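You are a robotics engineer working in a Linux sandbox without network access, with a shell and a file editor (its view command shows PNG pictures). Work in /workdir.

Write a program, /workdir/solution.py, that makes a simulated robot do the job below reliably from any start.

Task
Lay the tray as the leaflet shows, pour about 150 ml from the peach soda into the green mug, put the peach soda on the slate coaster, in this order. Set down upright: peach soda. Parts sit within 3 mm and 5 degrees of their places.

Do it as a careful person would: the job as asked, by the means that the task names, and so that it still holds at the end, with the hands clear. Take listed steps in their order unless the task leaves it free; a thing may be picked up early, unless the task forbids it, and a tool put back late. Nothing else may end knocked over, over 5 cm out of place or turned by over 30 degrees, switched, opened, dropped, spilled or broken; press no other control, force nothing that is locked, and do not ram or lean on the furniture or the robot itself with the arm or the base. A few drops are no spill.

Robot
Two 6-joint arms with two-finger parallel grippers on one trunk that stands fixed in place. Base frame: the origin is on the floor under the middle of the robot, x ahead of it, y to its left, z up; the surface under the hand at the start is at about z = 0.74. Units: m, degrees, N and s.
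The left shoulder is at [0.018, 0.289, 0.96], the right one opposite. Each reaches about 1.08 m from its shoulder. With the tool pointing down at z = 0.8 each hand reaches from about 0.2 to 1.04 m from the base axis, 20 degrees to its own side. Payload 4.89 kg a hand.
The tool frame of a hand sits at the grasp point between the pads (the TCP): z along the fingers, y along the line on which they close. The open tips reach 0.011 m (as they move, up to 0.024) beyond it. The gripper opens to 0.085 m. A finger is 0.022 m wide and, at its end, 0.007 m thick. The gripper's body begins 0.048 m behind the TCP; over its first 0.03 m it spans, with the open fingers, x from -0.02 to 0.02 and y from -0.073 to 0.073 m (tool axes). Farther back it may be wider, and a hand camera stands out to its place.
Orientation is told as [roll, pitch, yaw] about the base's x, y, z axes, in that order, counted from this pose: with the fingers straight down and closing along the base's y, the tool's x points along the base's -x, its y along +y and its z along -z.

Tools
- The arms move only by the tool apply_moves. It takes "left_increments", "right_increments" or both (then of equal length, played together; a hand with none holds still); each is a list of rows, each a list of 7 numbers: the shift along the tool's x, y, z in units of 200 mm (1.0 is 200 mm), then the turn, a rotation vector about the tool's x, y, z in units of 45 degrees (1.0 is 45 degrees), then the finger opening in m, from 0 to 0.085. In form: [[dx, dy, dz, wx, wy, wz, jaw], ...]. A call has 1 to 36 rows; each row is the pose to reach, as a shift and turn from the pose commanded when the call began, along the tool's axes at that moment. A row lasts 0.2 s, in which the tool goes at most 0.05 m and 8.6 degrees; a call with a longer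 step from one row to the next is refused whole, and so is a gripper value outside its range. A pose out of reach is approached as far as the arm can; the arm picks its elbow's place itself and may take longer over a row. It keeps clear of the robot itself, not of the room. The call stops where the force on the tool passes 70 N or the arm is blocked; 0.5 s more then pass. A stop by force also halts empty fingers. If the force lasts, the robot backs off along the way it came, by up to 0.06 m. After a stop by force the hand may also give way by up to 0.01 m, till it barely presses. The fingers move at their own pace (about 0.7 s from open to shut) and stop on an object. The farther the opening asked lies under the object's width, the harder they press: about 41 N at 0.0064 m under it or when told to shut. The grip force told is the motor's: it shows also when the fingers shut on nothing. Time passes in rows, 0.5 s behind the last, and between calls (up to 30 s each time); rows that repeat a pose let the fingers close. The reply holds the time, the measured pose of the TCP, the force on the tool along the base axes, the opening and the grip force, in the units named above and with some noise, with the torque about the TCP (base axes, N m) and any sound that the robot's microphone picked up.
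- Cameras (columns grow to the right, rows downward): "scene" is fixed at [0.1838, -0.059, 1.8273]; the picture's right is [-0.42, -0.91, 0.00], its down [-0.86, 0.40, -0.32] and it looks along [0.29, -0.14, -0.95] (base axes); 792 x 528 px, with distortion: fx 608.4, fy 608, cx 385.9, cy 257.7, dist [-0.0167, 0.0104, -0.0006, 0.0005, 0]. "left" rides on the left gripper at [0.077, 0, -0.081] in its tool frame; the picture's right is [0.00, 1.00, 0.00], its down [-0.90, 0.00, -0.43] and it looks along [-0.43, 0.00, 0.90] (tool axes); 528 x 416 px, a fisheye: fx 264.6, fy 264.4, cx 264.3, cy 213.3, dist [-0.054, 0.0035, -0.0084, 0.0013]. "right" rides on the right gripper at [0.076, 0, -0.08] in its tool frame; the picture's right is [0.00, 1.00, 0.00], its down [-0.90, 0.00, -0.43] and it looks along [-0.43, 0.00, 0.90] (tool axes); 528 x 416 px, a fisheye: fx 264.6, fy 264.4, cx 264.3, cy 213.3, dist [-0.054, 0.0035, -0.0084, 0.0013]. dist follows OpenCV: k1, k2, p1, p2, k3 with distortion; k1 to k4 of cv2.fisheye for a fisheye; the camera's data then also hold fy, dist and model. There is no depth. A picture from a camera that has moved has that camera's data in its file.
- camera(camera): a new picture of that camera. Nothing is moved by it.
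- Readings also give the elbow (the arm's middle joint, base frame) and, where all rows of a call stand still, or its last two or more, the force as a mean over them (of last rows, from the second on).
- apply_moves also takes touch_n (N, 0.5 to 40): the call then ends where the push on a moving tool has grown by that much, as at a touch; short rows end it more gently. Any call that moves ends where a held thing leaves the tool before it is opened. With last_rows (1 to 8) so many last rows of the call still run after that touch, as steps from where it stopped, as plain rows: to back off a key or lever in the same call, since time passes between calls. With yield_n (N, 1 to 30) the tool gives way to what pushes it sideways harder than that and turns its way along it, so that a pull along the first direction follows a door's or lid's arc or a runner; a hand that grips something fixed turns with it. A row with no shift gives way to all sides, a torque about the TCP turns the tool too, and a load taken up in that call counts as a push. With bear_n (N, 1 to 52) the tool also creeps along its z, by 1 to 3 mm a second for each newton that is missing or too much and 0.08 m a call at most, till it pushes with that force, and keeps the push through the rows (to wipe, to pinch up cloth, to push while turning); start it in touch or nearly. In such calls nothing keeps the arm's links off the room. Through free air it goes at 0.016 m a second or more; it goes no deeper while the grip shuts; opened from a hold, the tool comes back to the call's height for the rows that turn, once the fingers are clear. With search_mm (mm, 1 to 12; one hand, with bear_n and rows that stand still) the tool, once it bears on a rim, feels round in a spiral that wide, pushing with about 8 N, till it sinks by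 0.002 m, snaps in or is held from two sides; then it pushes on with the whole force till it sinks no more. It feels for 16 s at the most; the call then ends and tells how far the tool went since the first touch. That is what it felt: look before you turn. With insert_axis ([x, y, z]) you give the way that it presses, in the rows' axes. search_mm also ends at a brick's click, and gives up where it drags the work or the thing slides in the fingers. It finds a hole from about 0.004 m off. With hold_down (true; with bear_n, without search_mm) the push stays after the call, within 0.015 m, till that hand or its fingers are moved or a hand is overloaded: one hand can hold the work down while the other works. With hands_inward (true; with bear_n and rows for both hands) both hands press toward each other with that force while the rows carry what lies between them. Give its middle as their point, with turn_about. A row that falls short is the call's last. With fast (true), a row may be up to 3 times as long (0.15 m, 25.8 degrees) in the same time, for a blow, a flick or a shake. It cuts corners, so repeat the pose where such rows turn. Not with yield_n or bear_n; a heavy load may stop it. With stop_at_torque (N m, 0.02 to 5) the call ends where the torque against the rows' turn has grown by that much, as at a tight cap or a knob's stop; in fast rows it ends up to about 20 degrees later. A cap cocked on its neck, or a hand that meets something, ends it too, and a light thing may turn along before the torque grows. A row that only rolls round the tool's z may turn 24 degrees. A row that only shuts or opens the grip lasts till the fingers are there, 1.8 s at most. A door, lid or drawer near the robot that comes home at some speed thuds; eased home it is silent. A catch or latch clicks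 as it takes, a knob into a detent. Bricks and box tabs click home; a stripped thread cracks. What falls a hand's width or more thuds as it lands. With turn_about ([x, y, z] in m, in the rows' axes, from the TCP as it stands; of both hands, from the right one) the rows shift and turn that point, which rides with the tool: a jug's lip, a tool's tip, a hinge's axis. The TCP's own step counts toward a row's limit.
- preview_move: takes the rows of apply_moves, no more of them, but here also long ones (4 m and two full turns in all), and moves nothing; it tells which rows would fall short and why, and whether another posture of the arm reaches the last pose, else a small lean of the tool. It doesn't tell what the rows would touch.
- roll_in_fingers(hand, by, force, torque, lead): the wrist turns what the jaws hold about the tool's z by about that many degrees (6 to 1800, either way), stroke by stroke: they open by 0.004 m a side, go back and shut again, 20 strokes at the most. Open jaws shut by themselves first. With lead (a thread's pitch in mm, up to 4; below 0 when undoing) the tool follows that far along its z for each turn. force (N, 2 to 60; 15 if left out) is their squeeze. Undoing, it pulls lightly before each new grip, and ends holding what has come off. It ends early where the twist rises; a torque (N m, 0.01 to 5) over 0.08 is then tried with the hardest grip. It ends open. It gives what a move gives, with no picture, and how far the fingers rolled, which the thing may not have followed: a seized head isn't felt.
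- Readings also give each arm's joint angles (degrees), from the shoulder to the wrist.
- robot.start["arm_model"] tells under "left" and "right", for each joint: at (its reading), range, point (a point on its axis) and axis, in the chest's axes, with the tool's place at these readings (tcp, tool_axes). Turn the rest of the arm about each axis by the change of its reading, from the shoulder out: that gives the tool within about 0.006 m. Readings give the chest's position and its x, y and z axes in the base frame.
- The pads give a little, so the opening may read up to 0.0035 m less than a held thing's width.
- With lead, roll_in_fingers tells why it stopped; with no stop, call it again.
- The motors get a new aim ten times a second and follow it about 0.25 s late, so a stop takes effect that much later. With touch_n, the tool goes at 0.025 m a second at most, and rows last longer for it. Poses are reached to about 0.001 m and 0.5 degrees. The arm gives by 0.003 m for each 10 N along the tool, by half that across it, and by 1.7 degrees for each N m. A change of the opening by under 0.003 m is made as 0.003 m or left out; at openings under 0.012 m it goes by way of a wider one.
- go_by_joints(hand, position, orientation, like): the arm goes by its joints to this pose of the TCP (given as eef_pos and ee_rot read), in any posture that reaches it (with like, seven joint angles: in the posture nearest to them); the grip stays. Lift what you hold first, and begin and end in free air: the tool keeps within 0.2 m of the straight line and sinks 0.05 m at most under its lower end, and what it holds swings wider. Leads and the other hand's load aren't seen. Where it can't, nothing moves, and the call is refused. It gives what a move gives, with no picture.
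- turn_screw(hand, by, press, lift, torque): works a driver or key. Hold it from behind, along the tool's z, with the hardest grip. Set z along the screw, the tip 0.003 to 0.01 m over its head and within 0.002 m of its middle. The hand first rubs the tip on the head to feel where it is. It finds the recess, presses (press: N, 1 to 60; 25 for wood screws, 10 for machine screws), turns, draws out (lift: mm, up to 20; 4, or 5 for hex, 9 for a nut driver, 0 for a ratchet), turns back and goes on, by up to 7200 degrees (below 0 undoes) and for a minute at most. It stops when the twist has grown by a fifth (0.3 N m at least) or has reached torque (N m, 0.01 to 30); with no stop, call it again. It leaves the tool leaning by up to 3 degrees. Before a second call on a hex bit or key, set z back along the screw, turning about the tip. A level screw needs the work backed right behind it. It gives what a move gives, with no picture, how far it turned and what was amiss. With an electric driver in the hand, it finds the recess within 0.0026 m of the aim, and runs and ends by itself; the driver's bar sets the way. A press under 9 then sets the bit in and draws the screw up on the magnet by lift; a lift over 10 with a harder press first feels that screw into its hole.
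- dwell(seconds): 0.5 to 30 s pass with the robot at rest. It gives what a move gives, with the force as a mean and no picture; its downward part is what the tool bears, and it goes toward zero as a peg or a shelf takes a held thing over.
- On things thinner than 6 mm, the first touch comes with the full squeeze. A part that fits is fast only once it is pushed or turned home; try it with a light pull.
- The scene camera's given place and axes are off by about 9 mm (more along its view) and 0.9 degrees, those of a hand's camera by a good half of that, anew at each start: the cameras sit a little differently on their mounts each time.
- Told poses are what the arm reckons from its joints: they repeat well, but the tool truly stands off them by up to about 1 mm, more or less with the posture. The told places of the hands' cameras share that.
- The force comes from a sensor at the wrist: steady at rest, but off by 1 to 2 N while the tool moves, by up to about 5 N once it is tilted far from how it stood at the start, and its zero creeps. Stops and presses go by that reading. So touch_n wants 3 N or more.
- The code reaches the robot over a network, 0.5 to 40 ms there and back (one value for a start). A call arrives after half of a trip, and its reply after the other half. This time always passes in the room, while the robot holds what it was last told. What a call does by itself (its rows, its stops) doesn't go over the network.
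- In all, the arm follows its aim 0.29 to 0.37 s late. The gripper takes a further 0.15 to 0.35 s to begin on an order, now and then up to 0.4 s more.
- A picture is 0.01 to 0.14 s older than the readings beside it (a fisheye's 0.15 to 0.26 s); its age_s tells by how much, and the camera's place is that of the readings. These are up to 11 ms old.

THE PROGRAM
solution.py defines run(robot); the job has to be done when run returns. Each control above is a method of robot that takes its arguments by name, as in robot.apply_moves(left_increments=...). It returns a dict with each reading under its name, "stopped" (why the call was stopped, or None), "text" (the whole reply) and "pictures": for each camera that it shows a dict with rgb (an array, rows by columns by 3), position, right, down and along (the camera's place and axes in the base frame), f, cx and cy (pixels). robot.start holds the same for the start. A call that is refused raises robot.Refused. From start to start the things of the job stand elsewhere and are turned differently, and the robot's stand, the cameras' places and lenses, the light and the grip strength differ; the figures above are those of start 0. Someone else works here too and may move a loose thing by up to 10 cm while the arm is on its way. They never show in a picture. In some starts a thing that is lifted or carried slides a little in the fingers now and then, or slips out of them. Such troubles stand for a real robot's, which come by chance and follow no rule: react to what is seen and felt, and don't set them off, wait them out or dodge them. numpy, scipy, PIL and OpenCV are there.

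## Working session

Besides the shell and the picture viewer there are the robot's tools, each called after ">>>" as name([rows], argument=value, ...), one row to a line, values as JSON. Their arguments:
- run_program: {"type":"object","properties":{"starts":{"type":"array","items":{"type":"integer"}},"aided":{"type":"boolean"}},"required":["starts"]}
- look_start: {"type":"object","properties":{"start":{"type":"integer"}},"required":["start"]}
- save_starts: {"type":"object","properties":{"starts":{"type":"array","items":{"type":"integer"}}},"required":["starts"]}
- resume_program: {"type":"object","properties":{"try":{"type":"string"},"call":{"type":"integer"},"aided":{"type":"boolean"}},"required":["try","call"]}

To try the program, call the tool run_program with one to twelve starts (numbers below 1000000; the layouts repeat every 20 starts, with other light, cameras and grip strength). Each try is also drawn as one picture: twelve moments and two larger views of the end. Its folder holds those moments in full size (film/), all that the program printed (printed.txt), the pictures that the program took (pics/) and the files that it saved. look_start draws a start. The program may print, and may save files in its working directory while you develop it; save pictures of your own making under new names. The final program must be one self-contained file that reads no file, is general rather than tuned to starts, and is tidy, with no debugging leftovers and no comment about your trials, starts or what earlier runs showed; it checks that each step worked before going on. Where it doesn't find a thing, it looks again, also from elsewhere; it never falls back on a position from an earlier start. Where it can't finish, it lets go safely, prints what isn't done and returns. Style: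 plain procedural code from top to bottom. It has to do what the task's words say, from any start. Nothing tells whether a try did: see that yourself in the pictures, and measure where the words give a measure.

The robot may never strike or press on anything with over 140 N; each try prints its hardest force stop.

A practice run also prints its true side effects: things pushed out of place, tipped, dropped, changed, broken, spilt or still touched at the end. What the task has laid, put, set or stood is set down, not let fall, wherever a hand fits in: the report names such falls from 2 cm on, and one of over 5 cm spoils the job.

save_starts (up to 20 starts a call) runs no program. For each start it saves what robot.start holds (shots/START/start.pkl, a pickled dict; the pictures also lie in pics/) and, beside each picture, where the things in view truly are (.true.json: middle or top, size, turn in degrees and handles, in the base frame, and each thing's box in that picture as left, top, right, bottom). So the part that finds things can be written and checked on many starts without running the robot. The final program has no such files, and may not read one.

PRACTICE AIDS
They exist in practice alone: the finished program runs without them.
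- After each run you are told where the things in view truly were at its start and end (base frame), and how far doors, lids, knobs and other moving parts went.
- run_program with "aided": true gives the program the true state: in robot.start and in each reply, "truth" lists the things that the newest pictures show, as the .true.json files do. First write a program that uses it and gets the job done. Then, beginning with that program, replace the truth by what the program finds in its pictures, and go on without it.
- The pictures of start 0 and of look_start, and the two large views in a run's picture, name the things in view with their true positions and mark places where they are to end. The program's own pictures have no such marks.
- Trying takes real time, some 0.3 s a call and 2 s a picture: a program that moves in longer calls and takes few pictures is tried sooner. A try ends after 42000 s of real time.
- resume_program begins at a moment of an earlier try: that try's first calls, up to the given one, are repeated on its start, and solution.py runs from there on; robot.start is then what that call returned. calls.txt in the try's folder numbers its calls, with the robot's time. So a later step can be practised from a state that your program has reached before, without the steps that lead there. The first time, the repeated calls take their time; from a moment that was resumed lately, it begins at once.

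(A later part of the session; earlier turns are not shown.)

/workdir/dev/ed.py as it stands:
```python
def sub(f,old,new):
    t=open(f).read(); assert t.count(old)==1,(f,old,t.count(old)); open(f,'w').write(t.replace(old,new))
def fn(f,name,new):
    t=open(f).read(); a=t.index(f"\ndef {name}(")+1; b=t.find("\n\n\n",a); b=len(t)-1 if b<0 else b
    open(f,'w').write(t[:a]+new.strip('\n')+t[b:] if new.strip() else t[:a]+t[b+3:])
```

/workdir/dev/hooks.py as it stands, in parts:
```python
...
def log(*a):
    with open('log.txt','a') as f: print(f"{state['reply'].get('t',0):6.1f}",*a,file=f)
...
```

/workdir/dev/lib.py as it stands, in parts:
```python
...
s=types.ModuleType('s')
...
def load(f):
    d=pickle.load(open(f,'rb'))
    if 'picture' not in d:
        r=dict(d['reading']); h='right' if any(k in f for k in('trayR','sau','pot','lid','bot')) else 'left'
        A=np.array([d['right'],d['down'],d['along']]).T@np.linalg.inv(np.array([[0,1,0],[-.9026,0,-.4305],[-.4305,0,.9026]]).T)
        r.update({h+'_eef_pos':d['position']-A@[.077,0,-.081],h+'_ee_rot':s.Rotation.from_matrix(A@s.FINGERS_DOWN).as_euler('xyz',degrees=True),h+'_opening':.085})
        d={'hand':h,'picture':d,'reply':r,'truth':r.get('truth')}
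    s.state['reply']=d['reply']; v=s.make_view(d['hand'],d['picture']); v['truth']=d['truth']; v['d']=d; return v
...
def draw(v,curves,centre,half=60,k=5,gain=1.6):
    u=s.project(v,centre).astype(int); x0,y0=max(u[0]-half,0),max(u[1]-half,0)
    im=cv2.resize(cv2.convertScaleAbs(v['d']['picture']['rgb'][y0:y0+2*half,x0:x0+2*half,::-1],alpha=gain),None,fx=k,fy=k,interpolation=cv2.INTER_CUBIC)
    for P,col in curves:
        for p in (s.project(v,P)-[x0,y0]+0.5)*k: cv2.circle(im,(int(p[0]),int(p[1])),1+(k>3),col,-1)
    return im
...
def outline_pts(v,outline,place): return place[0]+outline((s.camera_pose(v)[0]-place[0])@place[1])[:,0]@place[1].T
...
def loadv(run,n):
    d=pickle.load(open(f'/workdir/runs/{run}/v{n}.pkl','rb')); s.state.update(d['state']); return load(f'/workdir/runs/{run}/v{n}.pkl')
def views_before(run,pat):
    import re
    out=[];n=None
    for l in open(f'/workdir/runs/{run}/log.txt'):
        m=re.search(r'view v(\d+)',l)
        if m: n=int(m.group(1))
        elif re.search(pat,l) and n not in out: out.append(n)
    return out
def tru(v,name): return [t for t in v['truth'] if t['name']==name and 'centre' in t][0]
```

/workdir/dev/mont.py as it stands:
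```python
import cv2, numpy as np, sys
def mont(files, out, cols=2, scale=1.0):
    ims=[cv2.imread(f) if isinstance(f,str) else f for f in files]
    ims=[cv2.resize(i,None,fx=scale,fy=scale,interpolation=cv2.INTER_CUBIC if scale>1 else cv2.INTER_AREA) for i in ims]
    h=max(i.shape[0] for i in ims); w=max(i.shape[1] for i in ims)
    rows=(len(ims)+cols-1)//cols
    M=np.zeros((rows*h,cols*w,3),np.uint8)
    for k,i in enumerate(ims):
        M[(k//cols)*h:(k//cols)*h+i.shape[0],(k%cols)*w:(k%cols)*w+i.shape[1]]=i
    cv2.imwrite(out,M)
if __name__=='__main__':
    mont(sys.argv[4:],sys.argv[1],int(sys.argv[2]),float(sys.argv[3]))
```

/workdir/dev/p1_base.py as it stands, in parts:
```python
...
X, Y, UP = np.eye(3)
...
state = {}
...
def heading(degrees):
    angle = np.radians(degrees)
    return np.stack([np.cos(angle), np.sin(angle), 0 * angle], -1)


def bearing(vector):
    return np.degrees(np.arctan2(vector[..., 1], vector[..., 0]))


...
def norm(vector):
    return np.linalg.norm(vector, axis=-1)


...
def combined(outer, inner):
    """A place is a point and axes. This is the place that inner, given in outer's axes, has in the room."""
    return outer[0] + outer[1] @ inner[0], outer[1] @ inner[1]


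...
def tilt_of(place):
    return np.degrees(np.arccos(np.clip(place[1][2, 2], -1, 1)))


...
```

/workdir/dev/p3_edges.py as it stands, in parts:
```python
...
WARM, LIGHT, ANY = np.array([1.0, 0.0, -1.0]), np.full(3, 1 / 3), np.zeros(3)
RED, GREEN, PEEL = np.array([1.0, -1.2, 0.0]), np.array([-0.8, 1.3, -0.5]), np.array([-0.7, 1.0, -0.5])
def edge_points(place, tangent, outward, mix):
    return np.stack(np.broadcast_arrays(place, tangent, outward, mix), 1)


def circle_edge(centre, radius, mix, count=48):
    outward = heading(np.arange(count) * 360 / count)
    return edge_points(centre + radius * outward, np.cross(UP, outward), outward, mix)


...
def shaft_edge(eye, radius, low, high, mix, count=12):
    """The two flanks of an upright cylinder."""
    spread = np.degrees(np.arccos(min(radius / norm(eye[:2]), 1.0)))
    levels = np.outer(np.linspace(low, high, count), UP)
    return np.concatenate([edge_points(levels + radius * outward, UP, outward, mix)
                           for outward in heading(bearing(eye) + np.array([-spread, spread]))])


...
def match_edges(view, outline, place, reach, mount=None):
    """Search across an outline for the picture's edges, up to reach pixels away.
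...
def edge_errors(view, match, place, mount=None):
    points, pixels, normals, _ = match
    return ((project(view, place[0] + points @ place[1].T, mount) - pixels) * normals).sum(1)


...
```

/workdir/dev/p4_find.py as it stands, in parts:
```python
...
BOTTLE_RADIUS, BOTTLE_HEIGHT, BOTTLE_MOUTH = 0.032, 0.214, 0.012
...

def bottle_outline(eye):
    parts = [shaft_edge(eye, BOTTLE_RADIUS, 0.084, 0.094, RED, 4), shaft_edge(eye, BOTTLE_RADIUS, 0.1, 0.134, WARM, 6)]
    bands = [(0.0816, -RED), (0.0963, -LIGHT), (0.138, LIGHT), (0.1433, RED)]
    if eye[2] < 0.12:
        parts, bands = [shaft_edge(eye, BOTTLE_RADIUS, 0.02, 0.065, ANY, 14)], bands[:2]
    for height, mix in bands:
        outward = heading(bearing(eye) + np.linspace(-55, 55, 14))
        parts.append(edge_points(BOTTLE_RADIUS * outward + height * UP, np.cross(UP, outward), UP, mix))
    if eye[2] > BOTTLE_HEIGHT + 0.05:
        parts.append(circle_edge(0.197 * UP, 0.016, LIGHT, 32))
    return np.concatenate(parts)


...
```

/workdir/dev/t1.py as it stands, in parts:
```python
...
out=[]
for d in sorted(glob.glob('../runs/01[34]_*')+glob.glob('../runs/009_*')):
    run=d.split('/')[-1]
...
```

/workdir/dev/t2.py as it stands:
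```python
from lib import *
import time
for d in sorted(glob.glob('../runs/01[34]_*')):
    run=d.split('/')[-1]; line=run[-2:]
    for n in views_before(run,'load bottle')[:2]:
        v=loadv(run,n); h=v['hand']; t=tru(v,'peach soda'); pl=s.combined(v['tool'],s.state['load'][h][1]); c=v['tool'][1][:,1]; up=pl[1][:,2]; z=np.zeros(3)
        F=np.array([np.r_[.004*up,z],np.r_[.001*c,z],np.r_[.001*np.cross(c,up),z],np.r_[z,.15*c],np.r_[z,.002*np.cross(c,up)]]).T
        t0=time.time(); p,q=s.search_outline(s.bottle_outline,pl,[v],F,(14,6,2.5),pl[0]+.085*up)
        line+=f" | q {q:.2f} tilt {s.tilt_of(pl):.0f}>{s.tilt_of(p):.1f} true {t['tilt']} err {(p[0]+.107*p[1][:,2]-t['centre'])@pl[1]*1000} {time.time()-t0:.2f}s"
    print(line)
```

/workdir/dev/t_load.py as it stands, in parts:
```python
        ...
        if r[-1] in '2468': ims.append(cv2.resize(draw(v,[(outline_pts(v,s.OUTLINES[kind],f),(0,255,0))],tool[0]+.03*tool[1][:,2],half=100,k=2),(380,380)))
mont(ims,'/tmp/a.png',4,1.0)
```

```bash
cd /workdir/dev; export OMP_NUM_THREADS=1; cat > t3.py <<'E'
from lib import *
def arc(eye,r,h,out,mix,half=55,n=14):
    o=s.heading(s.bearing(eye)+np.linspace(-half,half,n)); return s.edge_points(r*o+h*s.UP,np.cross(s.UP,o),out,mix)
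ims=[]
for d in sorted(glob.glob('../runs/01[34]_*')):
    run=d.split('/')[-1]; line=run[-2:]
    for n in views_before(run,'load bottle')[:2]:
        v=loadv(run,n); h=v['hand']; t=tru(v,'peach soda'); pl=s.combined(v['tool'],s.state['load'][h][1])
        if abs(s.tilt_of(pl)-t['tilt'])>2: continue
        for o in (lambda e:arc(e,.025,0,-s.UP,s.GREEN*2,35),lambda e:arc(e,.032,.0816,s.UP,-s.RED,40),lambda e:arc(e,.032,.0963,s.UP,-s.LIGHT,40)):
            m=s.match_edges(v,o,pl,12); e=s.edge_errors(v,m,pl)
            line+=f" {np.median(e):5.1f}({np.std(e):.1f},{len(e)})"
        line+=f" {v['opening']*1000:.1f} |"
        if len(ims)<12: ims.append(draw(v,[(outline_pts(v,lambda e:arc(e,.025,0,-s.UP,s.GREEN*2,60),pl),(0,0,255))],pl[0]+.01*pl[1][:,2],80,2))
    print(line)
mont(ims,'/tmp/a.png',6)
E
python3 t3.py 2>/dev/null
```

```text
49   6.4(0.4,13)   2.3(0.2,12)   2.0(0.7,14) 60.0 |   6.2(2.4,12)   2.1(0.5,12)   1.8(0.9,14) 60.0 |
50   4.7(1.5,13)   3.6(0.6,10)   2.8(1.1,14) 58.4 |   5.7(2.4,14)   2.8(0.7,10)   2.4(0.9,14) 58.4 |
51
52   7.6(1.3,14)  -0.2(0.5,11)  -0.2(0.9,14) 58.9 |   6.5(1.0,12)   3.1(0.5,11)   2.8(1.0,14) 58.9 |
53   5.0(1.0,14)   1.5(0.6,11)   0.8(1.0,14) 60.0 |   4.8(2.8,12)   0.8(0.6,11)   0.4(1.1,14) 60.5 |
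54   7.1(0.6,14)   0.8(0.2,11)   0.5(0.5,14) 58.0 |   7.3(0.7,14)   3.6(0.3,11)   3.2(0.3,14) 58.5 |
55   6.2(1.1,13)   0.4(0.4,10)   0.4(0.8,14) 59.2 |   6.6(1.4,13)   1.8(0.7,10)   1.7(1.0,14) 59.2 |
56   6.2(0.8,14)  -0.6(0.2,11)  -0.9(0.4,14) 58.4 |   5.0(1.2,14)   0.8(0.2,12)   0.4(0.4,14) 58.8 |
57
58   6.9(0.9,14)   1.5(2.0,11)   1.4(1.0,14) 59.1 |   5.5(0.8,14)   2.5(0.7,11)   2.0(1.0,14) 59.1 |
59   7.2(0.6,14)  -0.1(0.7,10)   0.0(1.4,14) 58.7 |   5.8(0.9,10)  -0.1(0.7,10)  -0.0(2.8,14) 58.7 |
68   3.6(0.7,14)   1.7(0.3,12)   1.3(0.4,14) 60.4 |   4.4(1.2,12)  -0.6(0.7,12)  -0.8(0.5,14) 60.4 |
60   7.2(0.3,13)   1.6(0.5,12)   3.1(0.0,1) 56.4 |   8.6(1.0,13)   2.0(0.5,12)   nan(nan,0) 56.4 |
61   7.2(0.6,14)   2.7(0.4,14)   2.2(0.5,13) 57.8 |   7.4(1.6,14)   2.2(0.5,14)   2.0(0.5,13) 57.8 |
62   8.6(0.3,14)  -0.1(0.7,13)   0.0(3.9,7) 56.8 |   7.5(1.4,11)   1.3(0.8,14)   1.2(0.6,11) 56.8 |
63
64   7.6(0.9,14)   1.0(0.6,14)   1.1(0.9,8) 58.4 |   8.1(3.1,14)   2.0(0.5,14)   1.9(0.5,8) 58.4 |
65   7.4(1.0,14)   0.8(0.4,13)   2.2(0.2,2) 57.3 |   7.5(0.9,14)   2.6(0.5,13)   3.1(0.3,3) 57.3 |
66
67  -0.3(2.1,14)   5.1(0.3,14)   4.0(0.3,13) 57.2 |  -5.1(3.4,12)   9.0(0.5,13)   5.2(0.4,13) 56.8 |
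```

View /tmp/a.png

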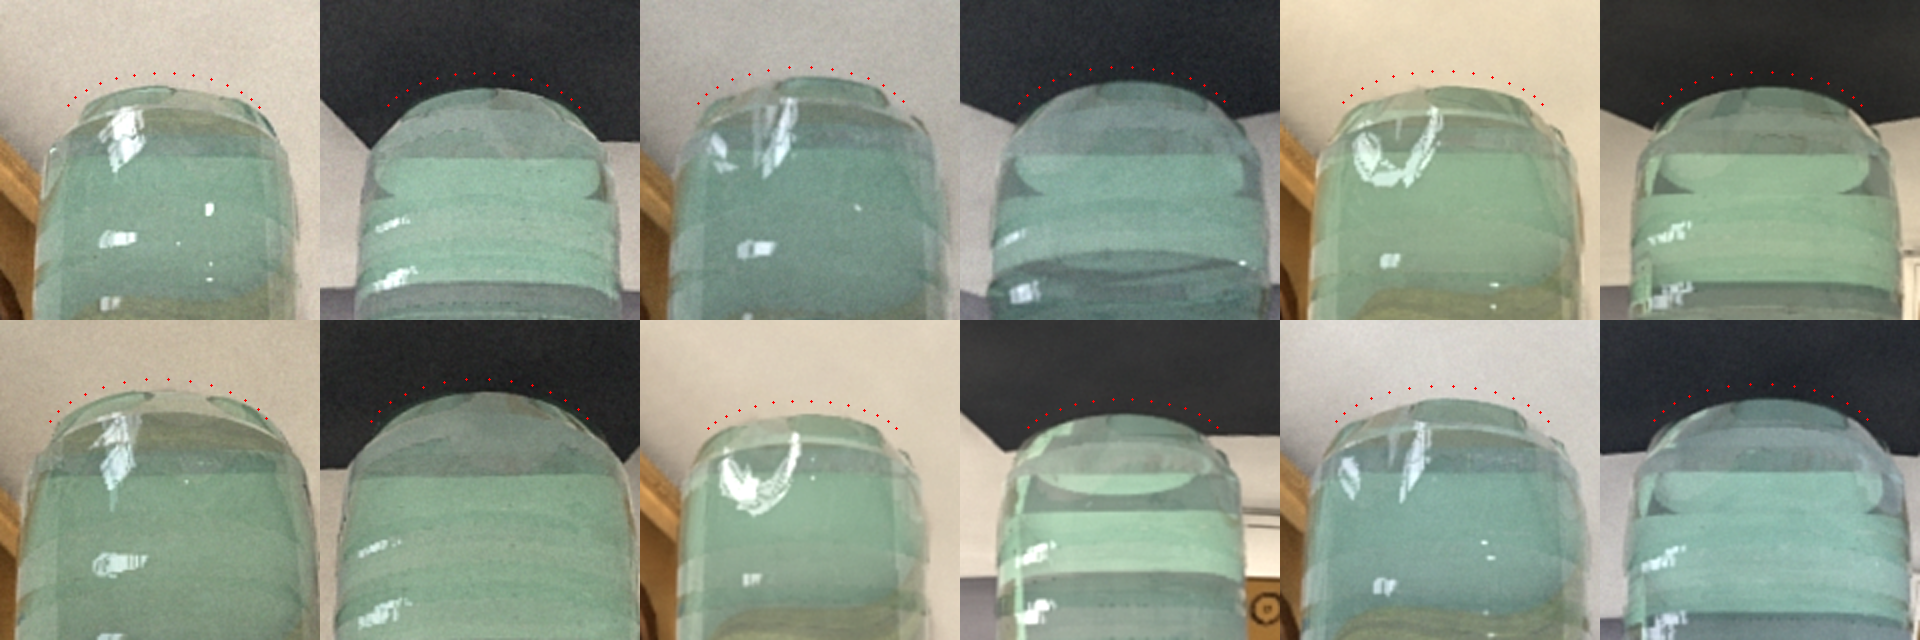

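```bash
cd /workdir/dev; export OMP_NUM_THREADS=1; cat > e1.py <<'E'
from ed import *
fn('p4_find.py','bottle_outline','''
def near_edge(eye, radius, height, outward, mix, spread=50):
    """The part of a ring round an upright cylinder that faces the eye."""
    around = heading(bearing(eye) + np.linspace(-spread, spread, 14))
    return edge_points(radius * around + height * UP, np.cross(UP, around), outward, mix)


def held_bottle_outline(eye):
    """The bottle's lower half, squeezed by the jaws, as the camera of the holding hand sees it."""
    return np.r_[shaft_edge(eye, 0.0288, 0.035, 0.065, ANY, 7), near_edge(eye, 0.024, 0.0022, -UP, 2 * GREEN, 35),
                 near_edge(eye, BOTTLE_RADIUS, 0.0811, UP, -RED, 35), near_edge(eye, BOTTLE_RADIUS, 0.0959, UP, RED, 35)]


def bottle_outline(eye):
    if eye[2] < 0.11 and norm(eye[:2]) < 0.125:
        return held_bottle_outline(eye)
    parts = [shaft_edge(eye, BOTTLE_RADIUS, 0.084, 0.094, RED, 4), shaft_edge(eye, BOTTLE_RADIUS, 0.1, 0.134, WARM, 6)]
    for height, mix in ((0.0816, -RED), (0.0963, -LIGHT), (0.138, LIGHT), (0.1433, RED)):
        parts.append(near_edge(eye, BOTTLE_RADIUS, height, UP, mix))
    if eye[2] > BOTTLE_HEIGHT + 0.05:
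        parts.append(circle_edge(0.197 * UP, 0.016, LIGHT, 32))
    return np.concatenate(parts)
''')
E
python3 e1.py; python3 t2.py
```

```text
49 | q 0.78 tilt 55>54.7 true 55 err [-2.04  1.19  1.  ] 0.02s | q 0.73 tilt 0>0.3 true 1 err [-1.52  1.42  0.44] 0.28s
50 | q 0.73 tilt 55>54.9 true 54 err [-2.01  1.2  -0.36] 0.23s | q 0.71 tilt 0>0.2 true 1 err [-1.46  0.65  0.09] 0.24s
51 | q 0.78 tilt 55>38.9 true 38 err [-2.04  0.04  0.25] 0.25s | q 0.41 tilt 0>7.6 true 15 err [-0.09  0.33  7.62] 0.25s
52 | q 0.82 tilt 55>55.2 true 55 err [0.14 1.95 2.3 ] 0.02s | q 0.74 tilt 0>0.5 true 1 err [1.19 2.32 0.91] 0.27s
53 | q 0.63 tilt 55>55.3 true 55 err [-1.11  0.52 -0.04] 0.22s | q 0.67 tilt 0>0.8 true 0 err [-0.14  0.69  0.71] 0.24s
54 | q 0.89 tilt 55>54.3 true 54 err [-1.36 -1.25  0.92] 0.03s | q 0.80 tilt 0>1.5 true 2 err [ 0.74 -0.96  0.92] 0.02s
55 | q 0.80 tilt 55>55.1 true 54 err [0.49 0.54 0.77] 0.07s | q 0.76 tilt 0>0.1 true 0 err [0.76 1.81 0.69] 0.02s
56 | q 0.74 tilt 55>54.8 true 55 err [-0.85  0.55  0.63] 0.23s | q 0.76 tilt 0>0.1 true 1 err [-0.19  1.17  0.06] 0.02s
57 | q 0.78 tilt 55>39.3 true 39 err [-1.36 -3.19 -0.08] 0.24s | q 0.76 tilt 0>16.9 true 17 err [-1.37 -0.5  -0.03] 0.27s
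58 | q 0.76 tilt 55>54.7 true 55 err [-1.97  0.67  0.58] 0.02s | q 0.80 tilt 0>0.1 true 1 err [-1.8   0.51 -0.25] 0.03s
59 | q 0.83 tilt 55>55.3 true 55 err [0.15 0.9  1.13] 0.02s | q 0.74 tilt 0>0.9 true 0 err [0.22 0.96 1.  ] 0.21s
68 | q 0.85 tilt 55>55.9 true 55 err [-0.29 -0.64  0.14] 0.02s | q 0.64 tilt 0>1.1 true 0 err [-1.35  0.46  0.43] 0.27s
60 | q 0.76 tilt 55>55.3 true 55 err [-0.27  0.63 -0.3 ] 0.02s | q 0.57 tilt 0>0.5 true 0 err [-1.55  0.48  0.63] 0.20s
61 | q 0.79 tilt 55>54.7 true 55 err [-1.11 -0.68  1.39] 0.02s | q 0.69 tilt 0>0.4 true 0 err [-1.22  0.24  0.64] 0.24s
62 | q 0.84 tilt 55>54.9 true 55 err [-0.45 -0.94  0.82] 0.01s | q 0.78 tilt 0>0.3 true 1 err [ 0.28 -0.54  0.18] 0.02s
63
64 | q 0.83 tilt 55>54.6 true 55 err [-0.98 -0.44  0.26] 0.02s | q 0.82 tilt 0>0.7 true 0 err [-0.06  1.46 -0.19] 0.03s
65 | q 0.71 tilt 55>55.7 true 55 err [ 0.04 -0.74 -0.05] 0.22s | q 0.76 tilt 0>0.2 true 0 err [-0.47  0.08 -0.95] 0.02s
66 | q 0.72 tilt 55>59.5 true 64 err [-5.44 -0.2   0.81] 0.20s | q 0.59 tilt 0>6.4 true 8 err [-2.62  0.25  1.16] 0.21s
67 | q 0.87 tilt 55>56.1 true 56 err [-0.54 -1.46  1.48] 0.01s | q 0.57 tilt 0>0.5 true 2 err [ 1.83 -1.16  1.7 ] 0.22s
```

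```bash
cd /workdir/runs; grep -h -i "left the tool" 01[123]*/log.txt | cut -c1-330; grep -H "lies" 014*/log.txt | sed 's/.*start\(..\).log.txt: *[0-9.]* !!lies/\1/' | python3 -c "
import sys
for l in sys.stdin:
    t=eval(l[3:]); print(l[:2],t['name'],t['centre'],t['tilt'],t.get('yaw'))
print(t)"
```

```text
 197.8   move right off [-102.  -352.6   20.5] F [0.  0.2 1.1]  !!stopped in row 4 (right hand): the held thing left the tool; the commanded pose is now the measured one
 197.8 !!FAILED lid the right hand did not get where it was sent (stopped in row 4 (right hand): the held thing left the tool; the commanded pose is now the measured one)
60 olive pot [0.511, -0.323, 0.765] 0 16.0
60 lime slice [0.525, 0.155, 0.743] 90 -3.0
60 steel straw [0.564, 0.063, 0.769] 90 -4.0
60 stirrer [0.669, -0.013, 0.76] 77 92.0
60 olive pick [0.557, 0.244, 0.793] 0 -113.0
61 cork saucer [0.633, -0.254, 0.748] 0 -157.0
61 lime slice [0.609, 0.1, 0.789] 15 1.0
61 steel straw [0.681, 0.082, 0.767] 96 20.0
61 stirrer [0.657, -0.131, 0.762] 88 149.0
61 olive pick [0.724, 0.136, 0.746] 87 -150.0
62 cork saucer [0.616, -0.157, 0.748] 0 -79.0
62 lime slice [0.508, 0.343, 0.743] 90 -67.0
62 steel straw [0.776, 0.26, 0.826] 0 -91.0
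62 stirrer [0.722, 0.105, 0.769] 95 105.0
62 olive pick [0.82, 0.152, 0.746] 87 -170.0
63 cork saucer [0.569, -0.053, 0.761] 22 80.0
63 green mug [0.851, 0.547, 0.784] 0 47.0
63 steel straw [0.709, 0.296, 0.761] 77 -12.0
63 stirrer [0.692, 0.115, 0.759] 90 -28.0
63 olive pick [0.801, -0.039, 0.76] 68 122.0
64 lime slice [0.662, 0.167, 0.764] 0 5.0
64 olive pot lid [0.658, -0.195, 0.756] 0 -87.0
64 steel straw [0.819, 0.171, 0.744] 90 -135.0
64 stirrer [0.724, -0.016, 0.761] 88 14.0
64 olive pick [0.744, -0.098, 0.766] 95 1.0
65 lime slice [0.471, 0.49, 0.747] 90 -84.0
65 olive pot lid [0.75, -0.087, 0.756] 0 3.0
65 steel straw [0.698, 0.351, 0.826] 0 -101.0
65 stirrer [0.696, 0.19, 0.766] 92 -22.0
65 olive pick [0.862, 0.088, 0.746] 87 -127.0
66 olive pot [0.545, 0.122, 0.765] 0 -60.0
66 lime slice [0.312, 0.49, 0.024] 64 -2.0
66 steel straw [0.666, 0.357, 0.759] 79 -40.0
66 stirrer [0.737, 0.181, 0.762] 88 173.0
66 olive pick [0.766, 0.213, 0.761] 87 176.0
67 lime slice [0.335, 0.264, 0.78] 0 3.0
67 olive pot lid [0.489, -0.32, 0.756] 0 76.0
67 steel straw [0.575, 0.021, 0.759] 90 166.0
67 stirrer [0.55, -0.019, 0.766] 92 96.0
67 olive pick [0.7, 0.095, 0.746] 87 6.0
{'name': 'olive pick', 'centre': [0.7, 0.095, 0.746], 'size': [0.015, 0.015, 0.093], 'yaw': 6.0, 'tilt': 87, 'foot_top_z': [0.734, 0.758]}
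```

```bash
cd /workdir/dev; export OMP_NUM_THREADS=1; cat >> lib.py <<'E'
def drops(pat='014_*'):
    import re
    for d in sorted(glob.glob('/workdir/runs/'+pat)):
        for l in open(d+'/log.txt'):
            m=re.search(r'view v(\d+)',l)
            if m: n=int(m.group(1))
            if '!!FAILED' in l: name=re.search(r'FAILED (\w+ saucer|\w+)',l).group(1)
            if '!!lies' in l: yield d.split('/')[-1],n,name,eval(l.split('!!lies')[1])
E
cat > t3.py <<'E'
from lib import *
ims=[]
for run,n,name,t in drops():
    if name in s.STICK_LENGTH or name=='lid':
        v=loadv(run,n); im=draw(v,[],np.array(t['centre']),90,2,1.3); cv2.putText(im,f'{run[-2:]} {name}',(3,14),0,.55,(0,255,255),2); ims.append(im)
mont(ims,'/tmp/a.png',7,.75)
E
python3 t3.py
```

```text
(no output)
```

View /tmp/a.png

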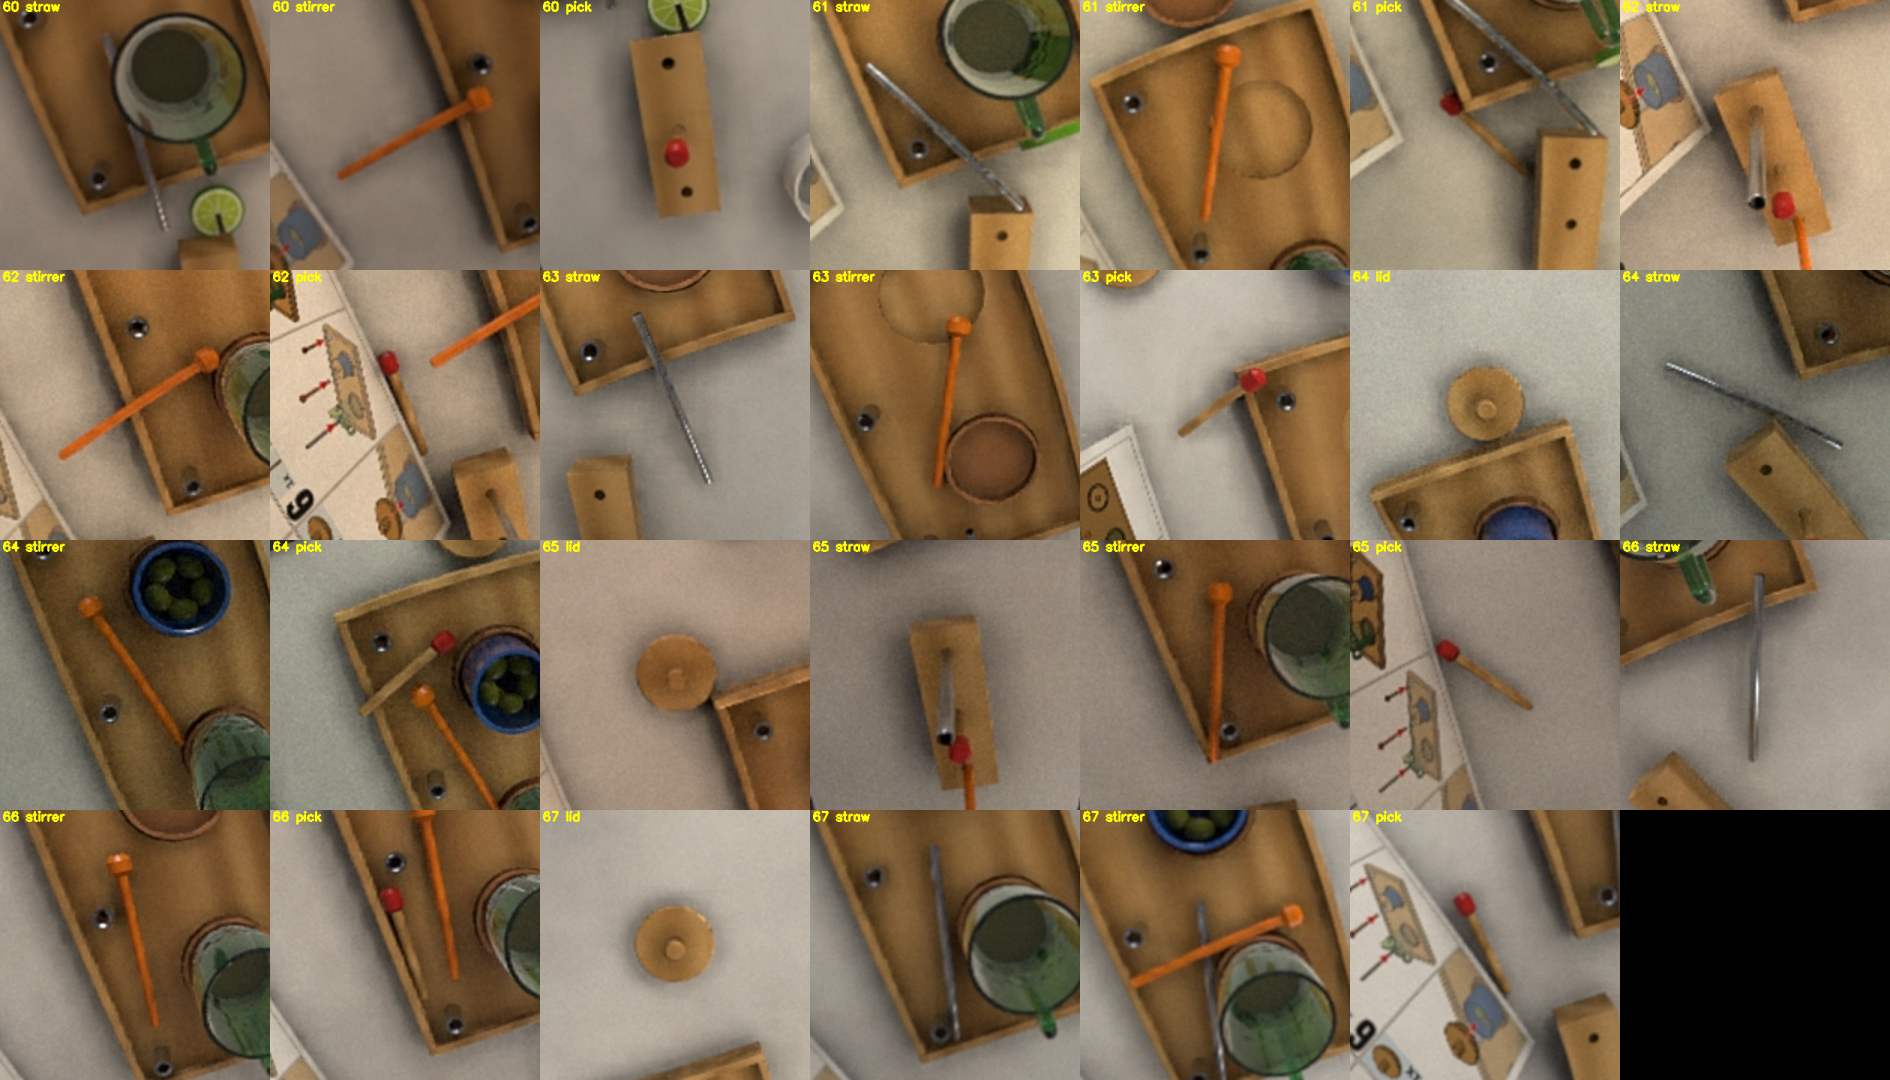

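```bash
cd /workdir/runs; grep -H "stopped in row.*left the tool" 0*/log.txt | grep FAILED | cut -c1-120; grep -H "SLID" 01[1-4]*/log.txt | cut -c1-110 | sed 's/.log.txt//'; cat ../dev/t_low.py; python3 ../dev/t_low.py '013*' | tail -40
```

```text
013_start51/log.txt: 197.8 !!FAILED lid the right hand did not get where it was sent (stopped in row 4 (right hand): the
014_start63/log.txt: 110.4 !!FAILED mug the left hand did not get where it was sent (stopped in row 3 (left hand): the h
013_start51: 122.9 !!SLID mug [-1.2  1.4  0.4] ttilt 0
013_start51: 197.8 !!SLID lid [ -7.  -37.1 108.6] ttilt 0
013_start51: 321.7 !!SLID bottle [ 5.2 -0.1 -3.7] ttilt 38
013_start51: 358.6 !!SLID bottle [6.3 0.4 4.3] ttilt 15
013_start52: 233.5 !!SLID lid [-0.3  0.1  2.3] ttilt 0
013_start52: 283.0 !!SLID stirrer [1.9 0.8 2.4] ttilt 0
013_start53: 250.3 !!SLID stirrer [0.6 0.3 2.2] ttilt 0
013_start54: 278.2 !!SLID stirrer [-0.1  1.6 -1.1] ttilt 0
013_start56: 274.5 !!SLID stirrer [ 1.7 -0.3 -0.9] ttilt 0
013_start57: 337.5 !!SLID bottle [ 4.1  0.8 -2.8] ttilt 39
014_start60: 133.4 !!SLID pot [ -76.8 -145.6   70.1] ttilt 0
014_start60: 164.7 !!SLID lime [ 32.2 133.7 146.8] ttilt 90
014_start60: 196.5 !!SLID straw [ 31.9 -24.8 136.5] ttilt 90
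014_start60: 224.3 !!SLID stirrer [-38.6 -30.7 176.6] ttilt 77
014_start60: 260.6 !!SLID pick [-20.8 101.2  79.7] ttilt 0
014_start61:  81.5 !!SLID right saucer [-60.7 -36.2  76.3] ttilt 0
014_start61: 136.7 !!SLID lime [ 46.7  76.  120.6] ttilt 15
014_start61: 163.4 !!SLID straw [ 19.7  -4.2 138.1] ttilt 96
014_start61: 191.3 !!SLID stirrer [ -3.5 -92.2 115. ] ttilt 88
014_start61: 220.0 !!SLID pick [ 79.   42.5 128.5] ttilt 87
014_start62:  87.6 !!SLID right saucer [-50.6 -88.3  59. ] ttilt 0
014_start62: 143.7 !!SLID lime [ 37.9  77.  166.9] ttilt 90
014_start62: 170.0 !!SLID straw [-74.4  82.5  80.5] ttilt 0
014_start62: 196.2 !!SLID stirrer [ 39.9  -8.9 166.3] ttilt 95
014_start62: 232.0 !!SLID pick [-62.3 -37.5 126. ] ttilt 87
014_start63:  83.5 !!SLID right saucer [ 38.8 -87.8  48.3] ttilt 22
014_start63: 140.3 !!SLID straw [ 43.3  66.6 124.5] ttilt 77
014_start63: 167.9 !!SLID stirrer [ 64.6   1.4 147. ] ttilt 90
014_start63: 196.0 !!SLID pick [-50.    3.4  91.6] ttilt 68
014_start64: 183.9 !!SLID lime [ 44.2  94.7 146.5] ttilt 0
014_start64: 218.8 !!SLID lid [  46.8 -113.9  108.3] ttilt 0
014_start64: 252.6 !!SLID straw [-55.1  56.6 142.1] ttilt 90
014_start64: 281.7 !!SLID stirrer [ 14.4 -27.1 117. ] ttilt 88
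014_start64: 310.1 !!SLID pick [49.6 23.6 96.8] ttilt 95
014_start65: 175.5 !!SLID lime [ 51.9 128.7 164.3] ttilt 90
014_start65: 208.6 !!SLID lid [-47.6 -89.9 108.2] ttilt 0
014_start65: 243.4 !!SLID straw [ 1.7 91.7 80. ] ttilt 0
014_start65: 270.6 !!SLID stirrer [  8.9  26.2 170.5] ttilt 92
014_start65: 308.6 !!SLID pick [-146.9  103.4  126.2] ttilt 87
014_start66: 146.6 !!SLID pot [68.  75.7 70.9] ttilt 0
014_start66: 180.9 !!SLID lime [276.2 100.7 886.2] ttilt 64
014_start66: 208.1 !!SLID straw [ 83.8  77.4 147.6] ttilt 79
014_start66: 235.6 !!SLID stirrer [ 14.3 -15.8 174.1] ttilt 88
014_start66: 262.7 !!SLID pick [ -3.8  81.8 113.4] ttilt 87
014_start66: 308.2 !!SLID bottle [-3.7  0.   5.5] ttilt 64
014_start66: 310.6 !!SLID bottle [2.6 0.2 1.1] ttilt 9
014_start67: 111.6 !!SLID mug [-0.   1.1  2.4] ttilt 1
014_start67: 182.3 !!SLID lime [ 23.4  26.7 131.3] ttilt 0
014_start67: 210.3 !!SLID lid [  7.4 -34.3  95.5] ttilt 0
014_start67: 243.0 !!SLID straw [ 10.8 -63.1 127.5] ttilt 90
014_start67: 271.2 !!SLID stirrer [ 52.4 -30.6 171. ] ttilt 92
014_start67: 298.3 !!SLID pick [-65.3  62.8 127.4] ttilt 87
014_start67: 336.5 !!SLID bottle [ 2.8 -0.7  0.8] ttilt 1
014_start67: 353.4 !!SLID bottle [ 2.9  0.3 -1.6] ttilt 2
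import glob,re,sys,collections
G=collections.defaultdict(list);S=collections.defaultdict(list)
for d in sorted(glob.glob(sys.argv[1])):
    for l in open(d+'/log.txt'):
        m=re.search(r' load (?:left |right )?(\w+)',l)
        if m: k=m.group(1)
        m=re.search(r'lower( failed)? \[(.*?)\]',l)
        if m: G[k].append(m.group(2).split()[2]+'F'*bool(m.group(1)))
        m=re.search(r'ttilt (\d+)',l)
        if m: tt=m.group(1)
        m=re.search(r'SITS( NOT)? (?:left |right )?(\w+) (\S+)',l)
        if m: S[m.group(2)].append(m.group(3).lstrip('0')+(f'/{tt}°' if tt!='0' else ''))
    for k in S: S[k].append('|')
for k in G: print(k,'gap',*G[k]); print('    sits',*S[k])
saucer gap 0.4 0.6 0.6 0. 0.8 0.5 0.4 4.9F 4.5F 3.1F 2.7 0.8 1.4 0.9 0.3 -0.1 0.2 -0.1 -0.4 -0.1 0.7 -0.4 -0.1 -0.3 -0. 0.3 -0.1
    sits .34 .33 | .48/2° .08 | .23 .31 | .47 .31 | .27 .14 | .07 .04 | .29 .33 | .34 .23 | .45 .35 | .31 .19 | .37 .08 | .07 .32 |
mug gap -0. 1.6 -0.1 -0.3 0. -0. -0.3 -0.1 -0.2 0.2 -0.5 -0. -0.1 -0.2
    sits .46 | .91/2° .38/2° | .37 | .57 | .15 | .12 | .13 | .67 .07 | .25 | .28 | .49 | .07 |
pot gap -0.4 -0.2 -0.4 0.3 -0.2 -0.1 -0.1 -0.1 0. -0.2 -0.2 -0.2
    sits .2 | .32 | .19 | .31 | .06 | .08 | .21 | .33 | .26 | .52 | .46 | .03 |
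lime gap -0.2 0.6 -0.9 -0.2 -0.2 -0.1 -0.5 -0.2 -0. -0.8 -0.6 -0.3 -1.
    sits .24/1° | .21/2° | .41/1° | .55/1° | .36/1° | .22/1° | .61/1° .34/1° | .13/1° | .3/1° | .09/1° | .25/1° | .13/1° |
lid gap -0.4 -0.6 0.4 -0.9 0. -0.5 -0.4 -0.5 -0.2 -0.4 -0.6
    sits .55 | .24 | | .19 | .44 | .34 | .56 | .46 | .06 | .28 | .34 | .55 |
straw gap 0.1 -0.2 0. 0.1 -0. 0.2 -0.3 0.2 -0.3 -0.3 0.1 -0.2
    sits inf/3° | .87/2° .07 | .07 | .19 | .58/3° | inf/2° .1 | .48 | .21/1° | .25/1° | .19 | inf/3° | |
stirrer gap -0. -0. 0.1 2.5 2. -0.1 0.2 -0. 0. 0.1 0.2
    sits .25 | .88/3° .42/2° | .33/1° | .18 | .18 | 1.31/3° 1.12/2° .28 | .12 | .75/2° .31/1° | .48/1° | .1 | .48/1° | |
pick gap 0. -0.1 0.1 1.5 -0.1 -0.2 0.2 -0.1 -0.1 -0.3 0.
    sits .14 | .11 | .16 | .17 | .66/3° .38/2° | .17 | .18 | .08 | .68/3° .15 | .12 | .63/3° | |
bottle gap 0.4 0.4 12.8F 12.4F 12.2F 11.8F 1.3 0.5 -0.5 0.9 -0.2 6.4F 5.6F 3.7F 3.1F 0.3 1.3 0.3
    sits .12 | .1 | | .06 | .06 | .17 | .08 | .01 | | .08 | .06 | .03 |
```

```bash
cd /workdir/dev; export OMP_NUM_THREADS=1; cat > t3.py <<'E'
import glob,pickle,re
from lib import views_before
for d in sorted(glob.glob('../runs/013*')):
    run=d.split('/')[-1]; N=len(glob.glob(d+'/v*.pkl')); out=run[-2:]
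    for k,nm in (('straw','steel straw'),('stirrer','stirrer'),('pick','olive pick'),('lime','lime slice')):
        ns=views_before(run,'SITS.* '+k)
        if not ns: continue
        T=[]
        for n in range(ns[-1],N+1):
            for t in pickle.load(open(f'{d}/v{n}.pkl','rb'))['truth']:
                if t['name']==nm and 'tilt' in t and T[-1:]!=[t['tilt']]: T.append(t['tilt'])
        out+=f' {k} {T}'
    print(out)
E
python3 t3.py; ls ../runs/013_start50 | grep -v pkl
```

```text
49 straw [3] stirrer [0] pick [0] lime [1]
50 straw [0] stirrer [2, 0] pick [0] lime [2]
51 straw [0] stirrer [1, 0] pick [0] lime [1]
52 straw [0] stirrer [0] pick [0] lime [1]
53 straw [3] stirrer [0] pick [2, 1, 0, 1, 0, 1, 0] lime [1]
54 straw [0] stirrer [0] pick [0] lime [1]
55 straw [0, 1, 0] stirrer [0] pick [0] lime [1]
56 straw [1, 0] stirrer [1, 0] pick [0] lime [1]
57 straw [1, 0] stirrer [1, 0] pick [0] lime [1]
58 straw [0] stirrer [0] pick [0] lime [1]
59 straw [3] stirrer [1, 0] pick [3] lime [1]
68 lime [1]
calls.txt
film
film.png
log.txt
pics
printed.txt
solution.py
```

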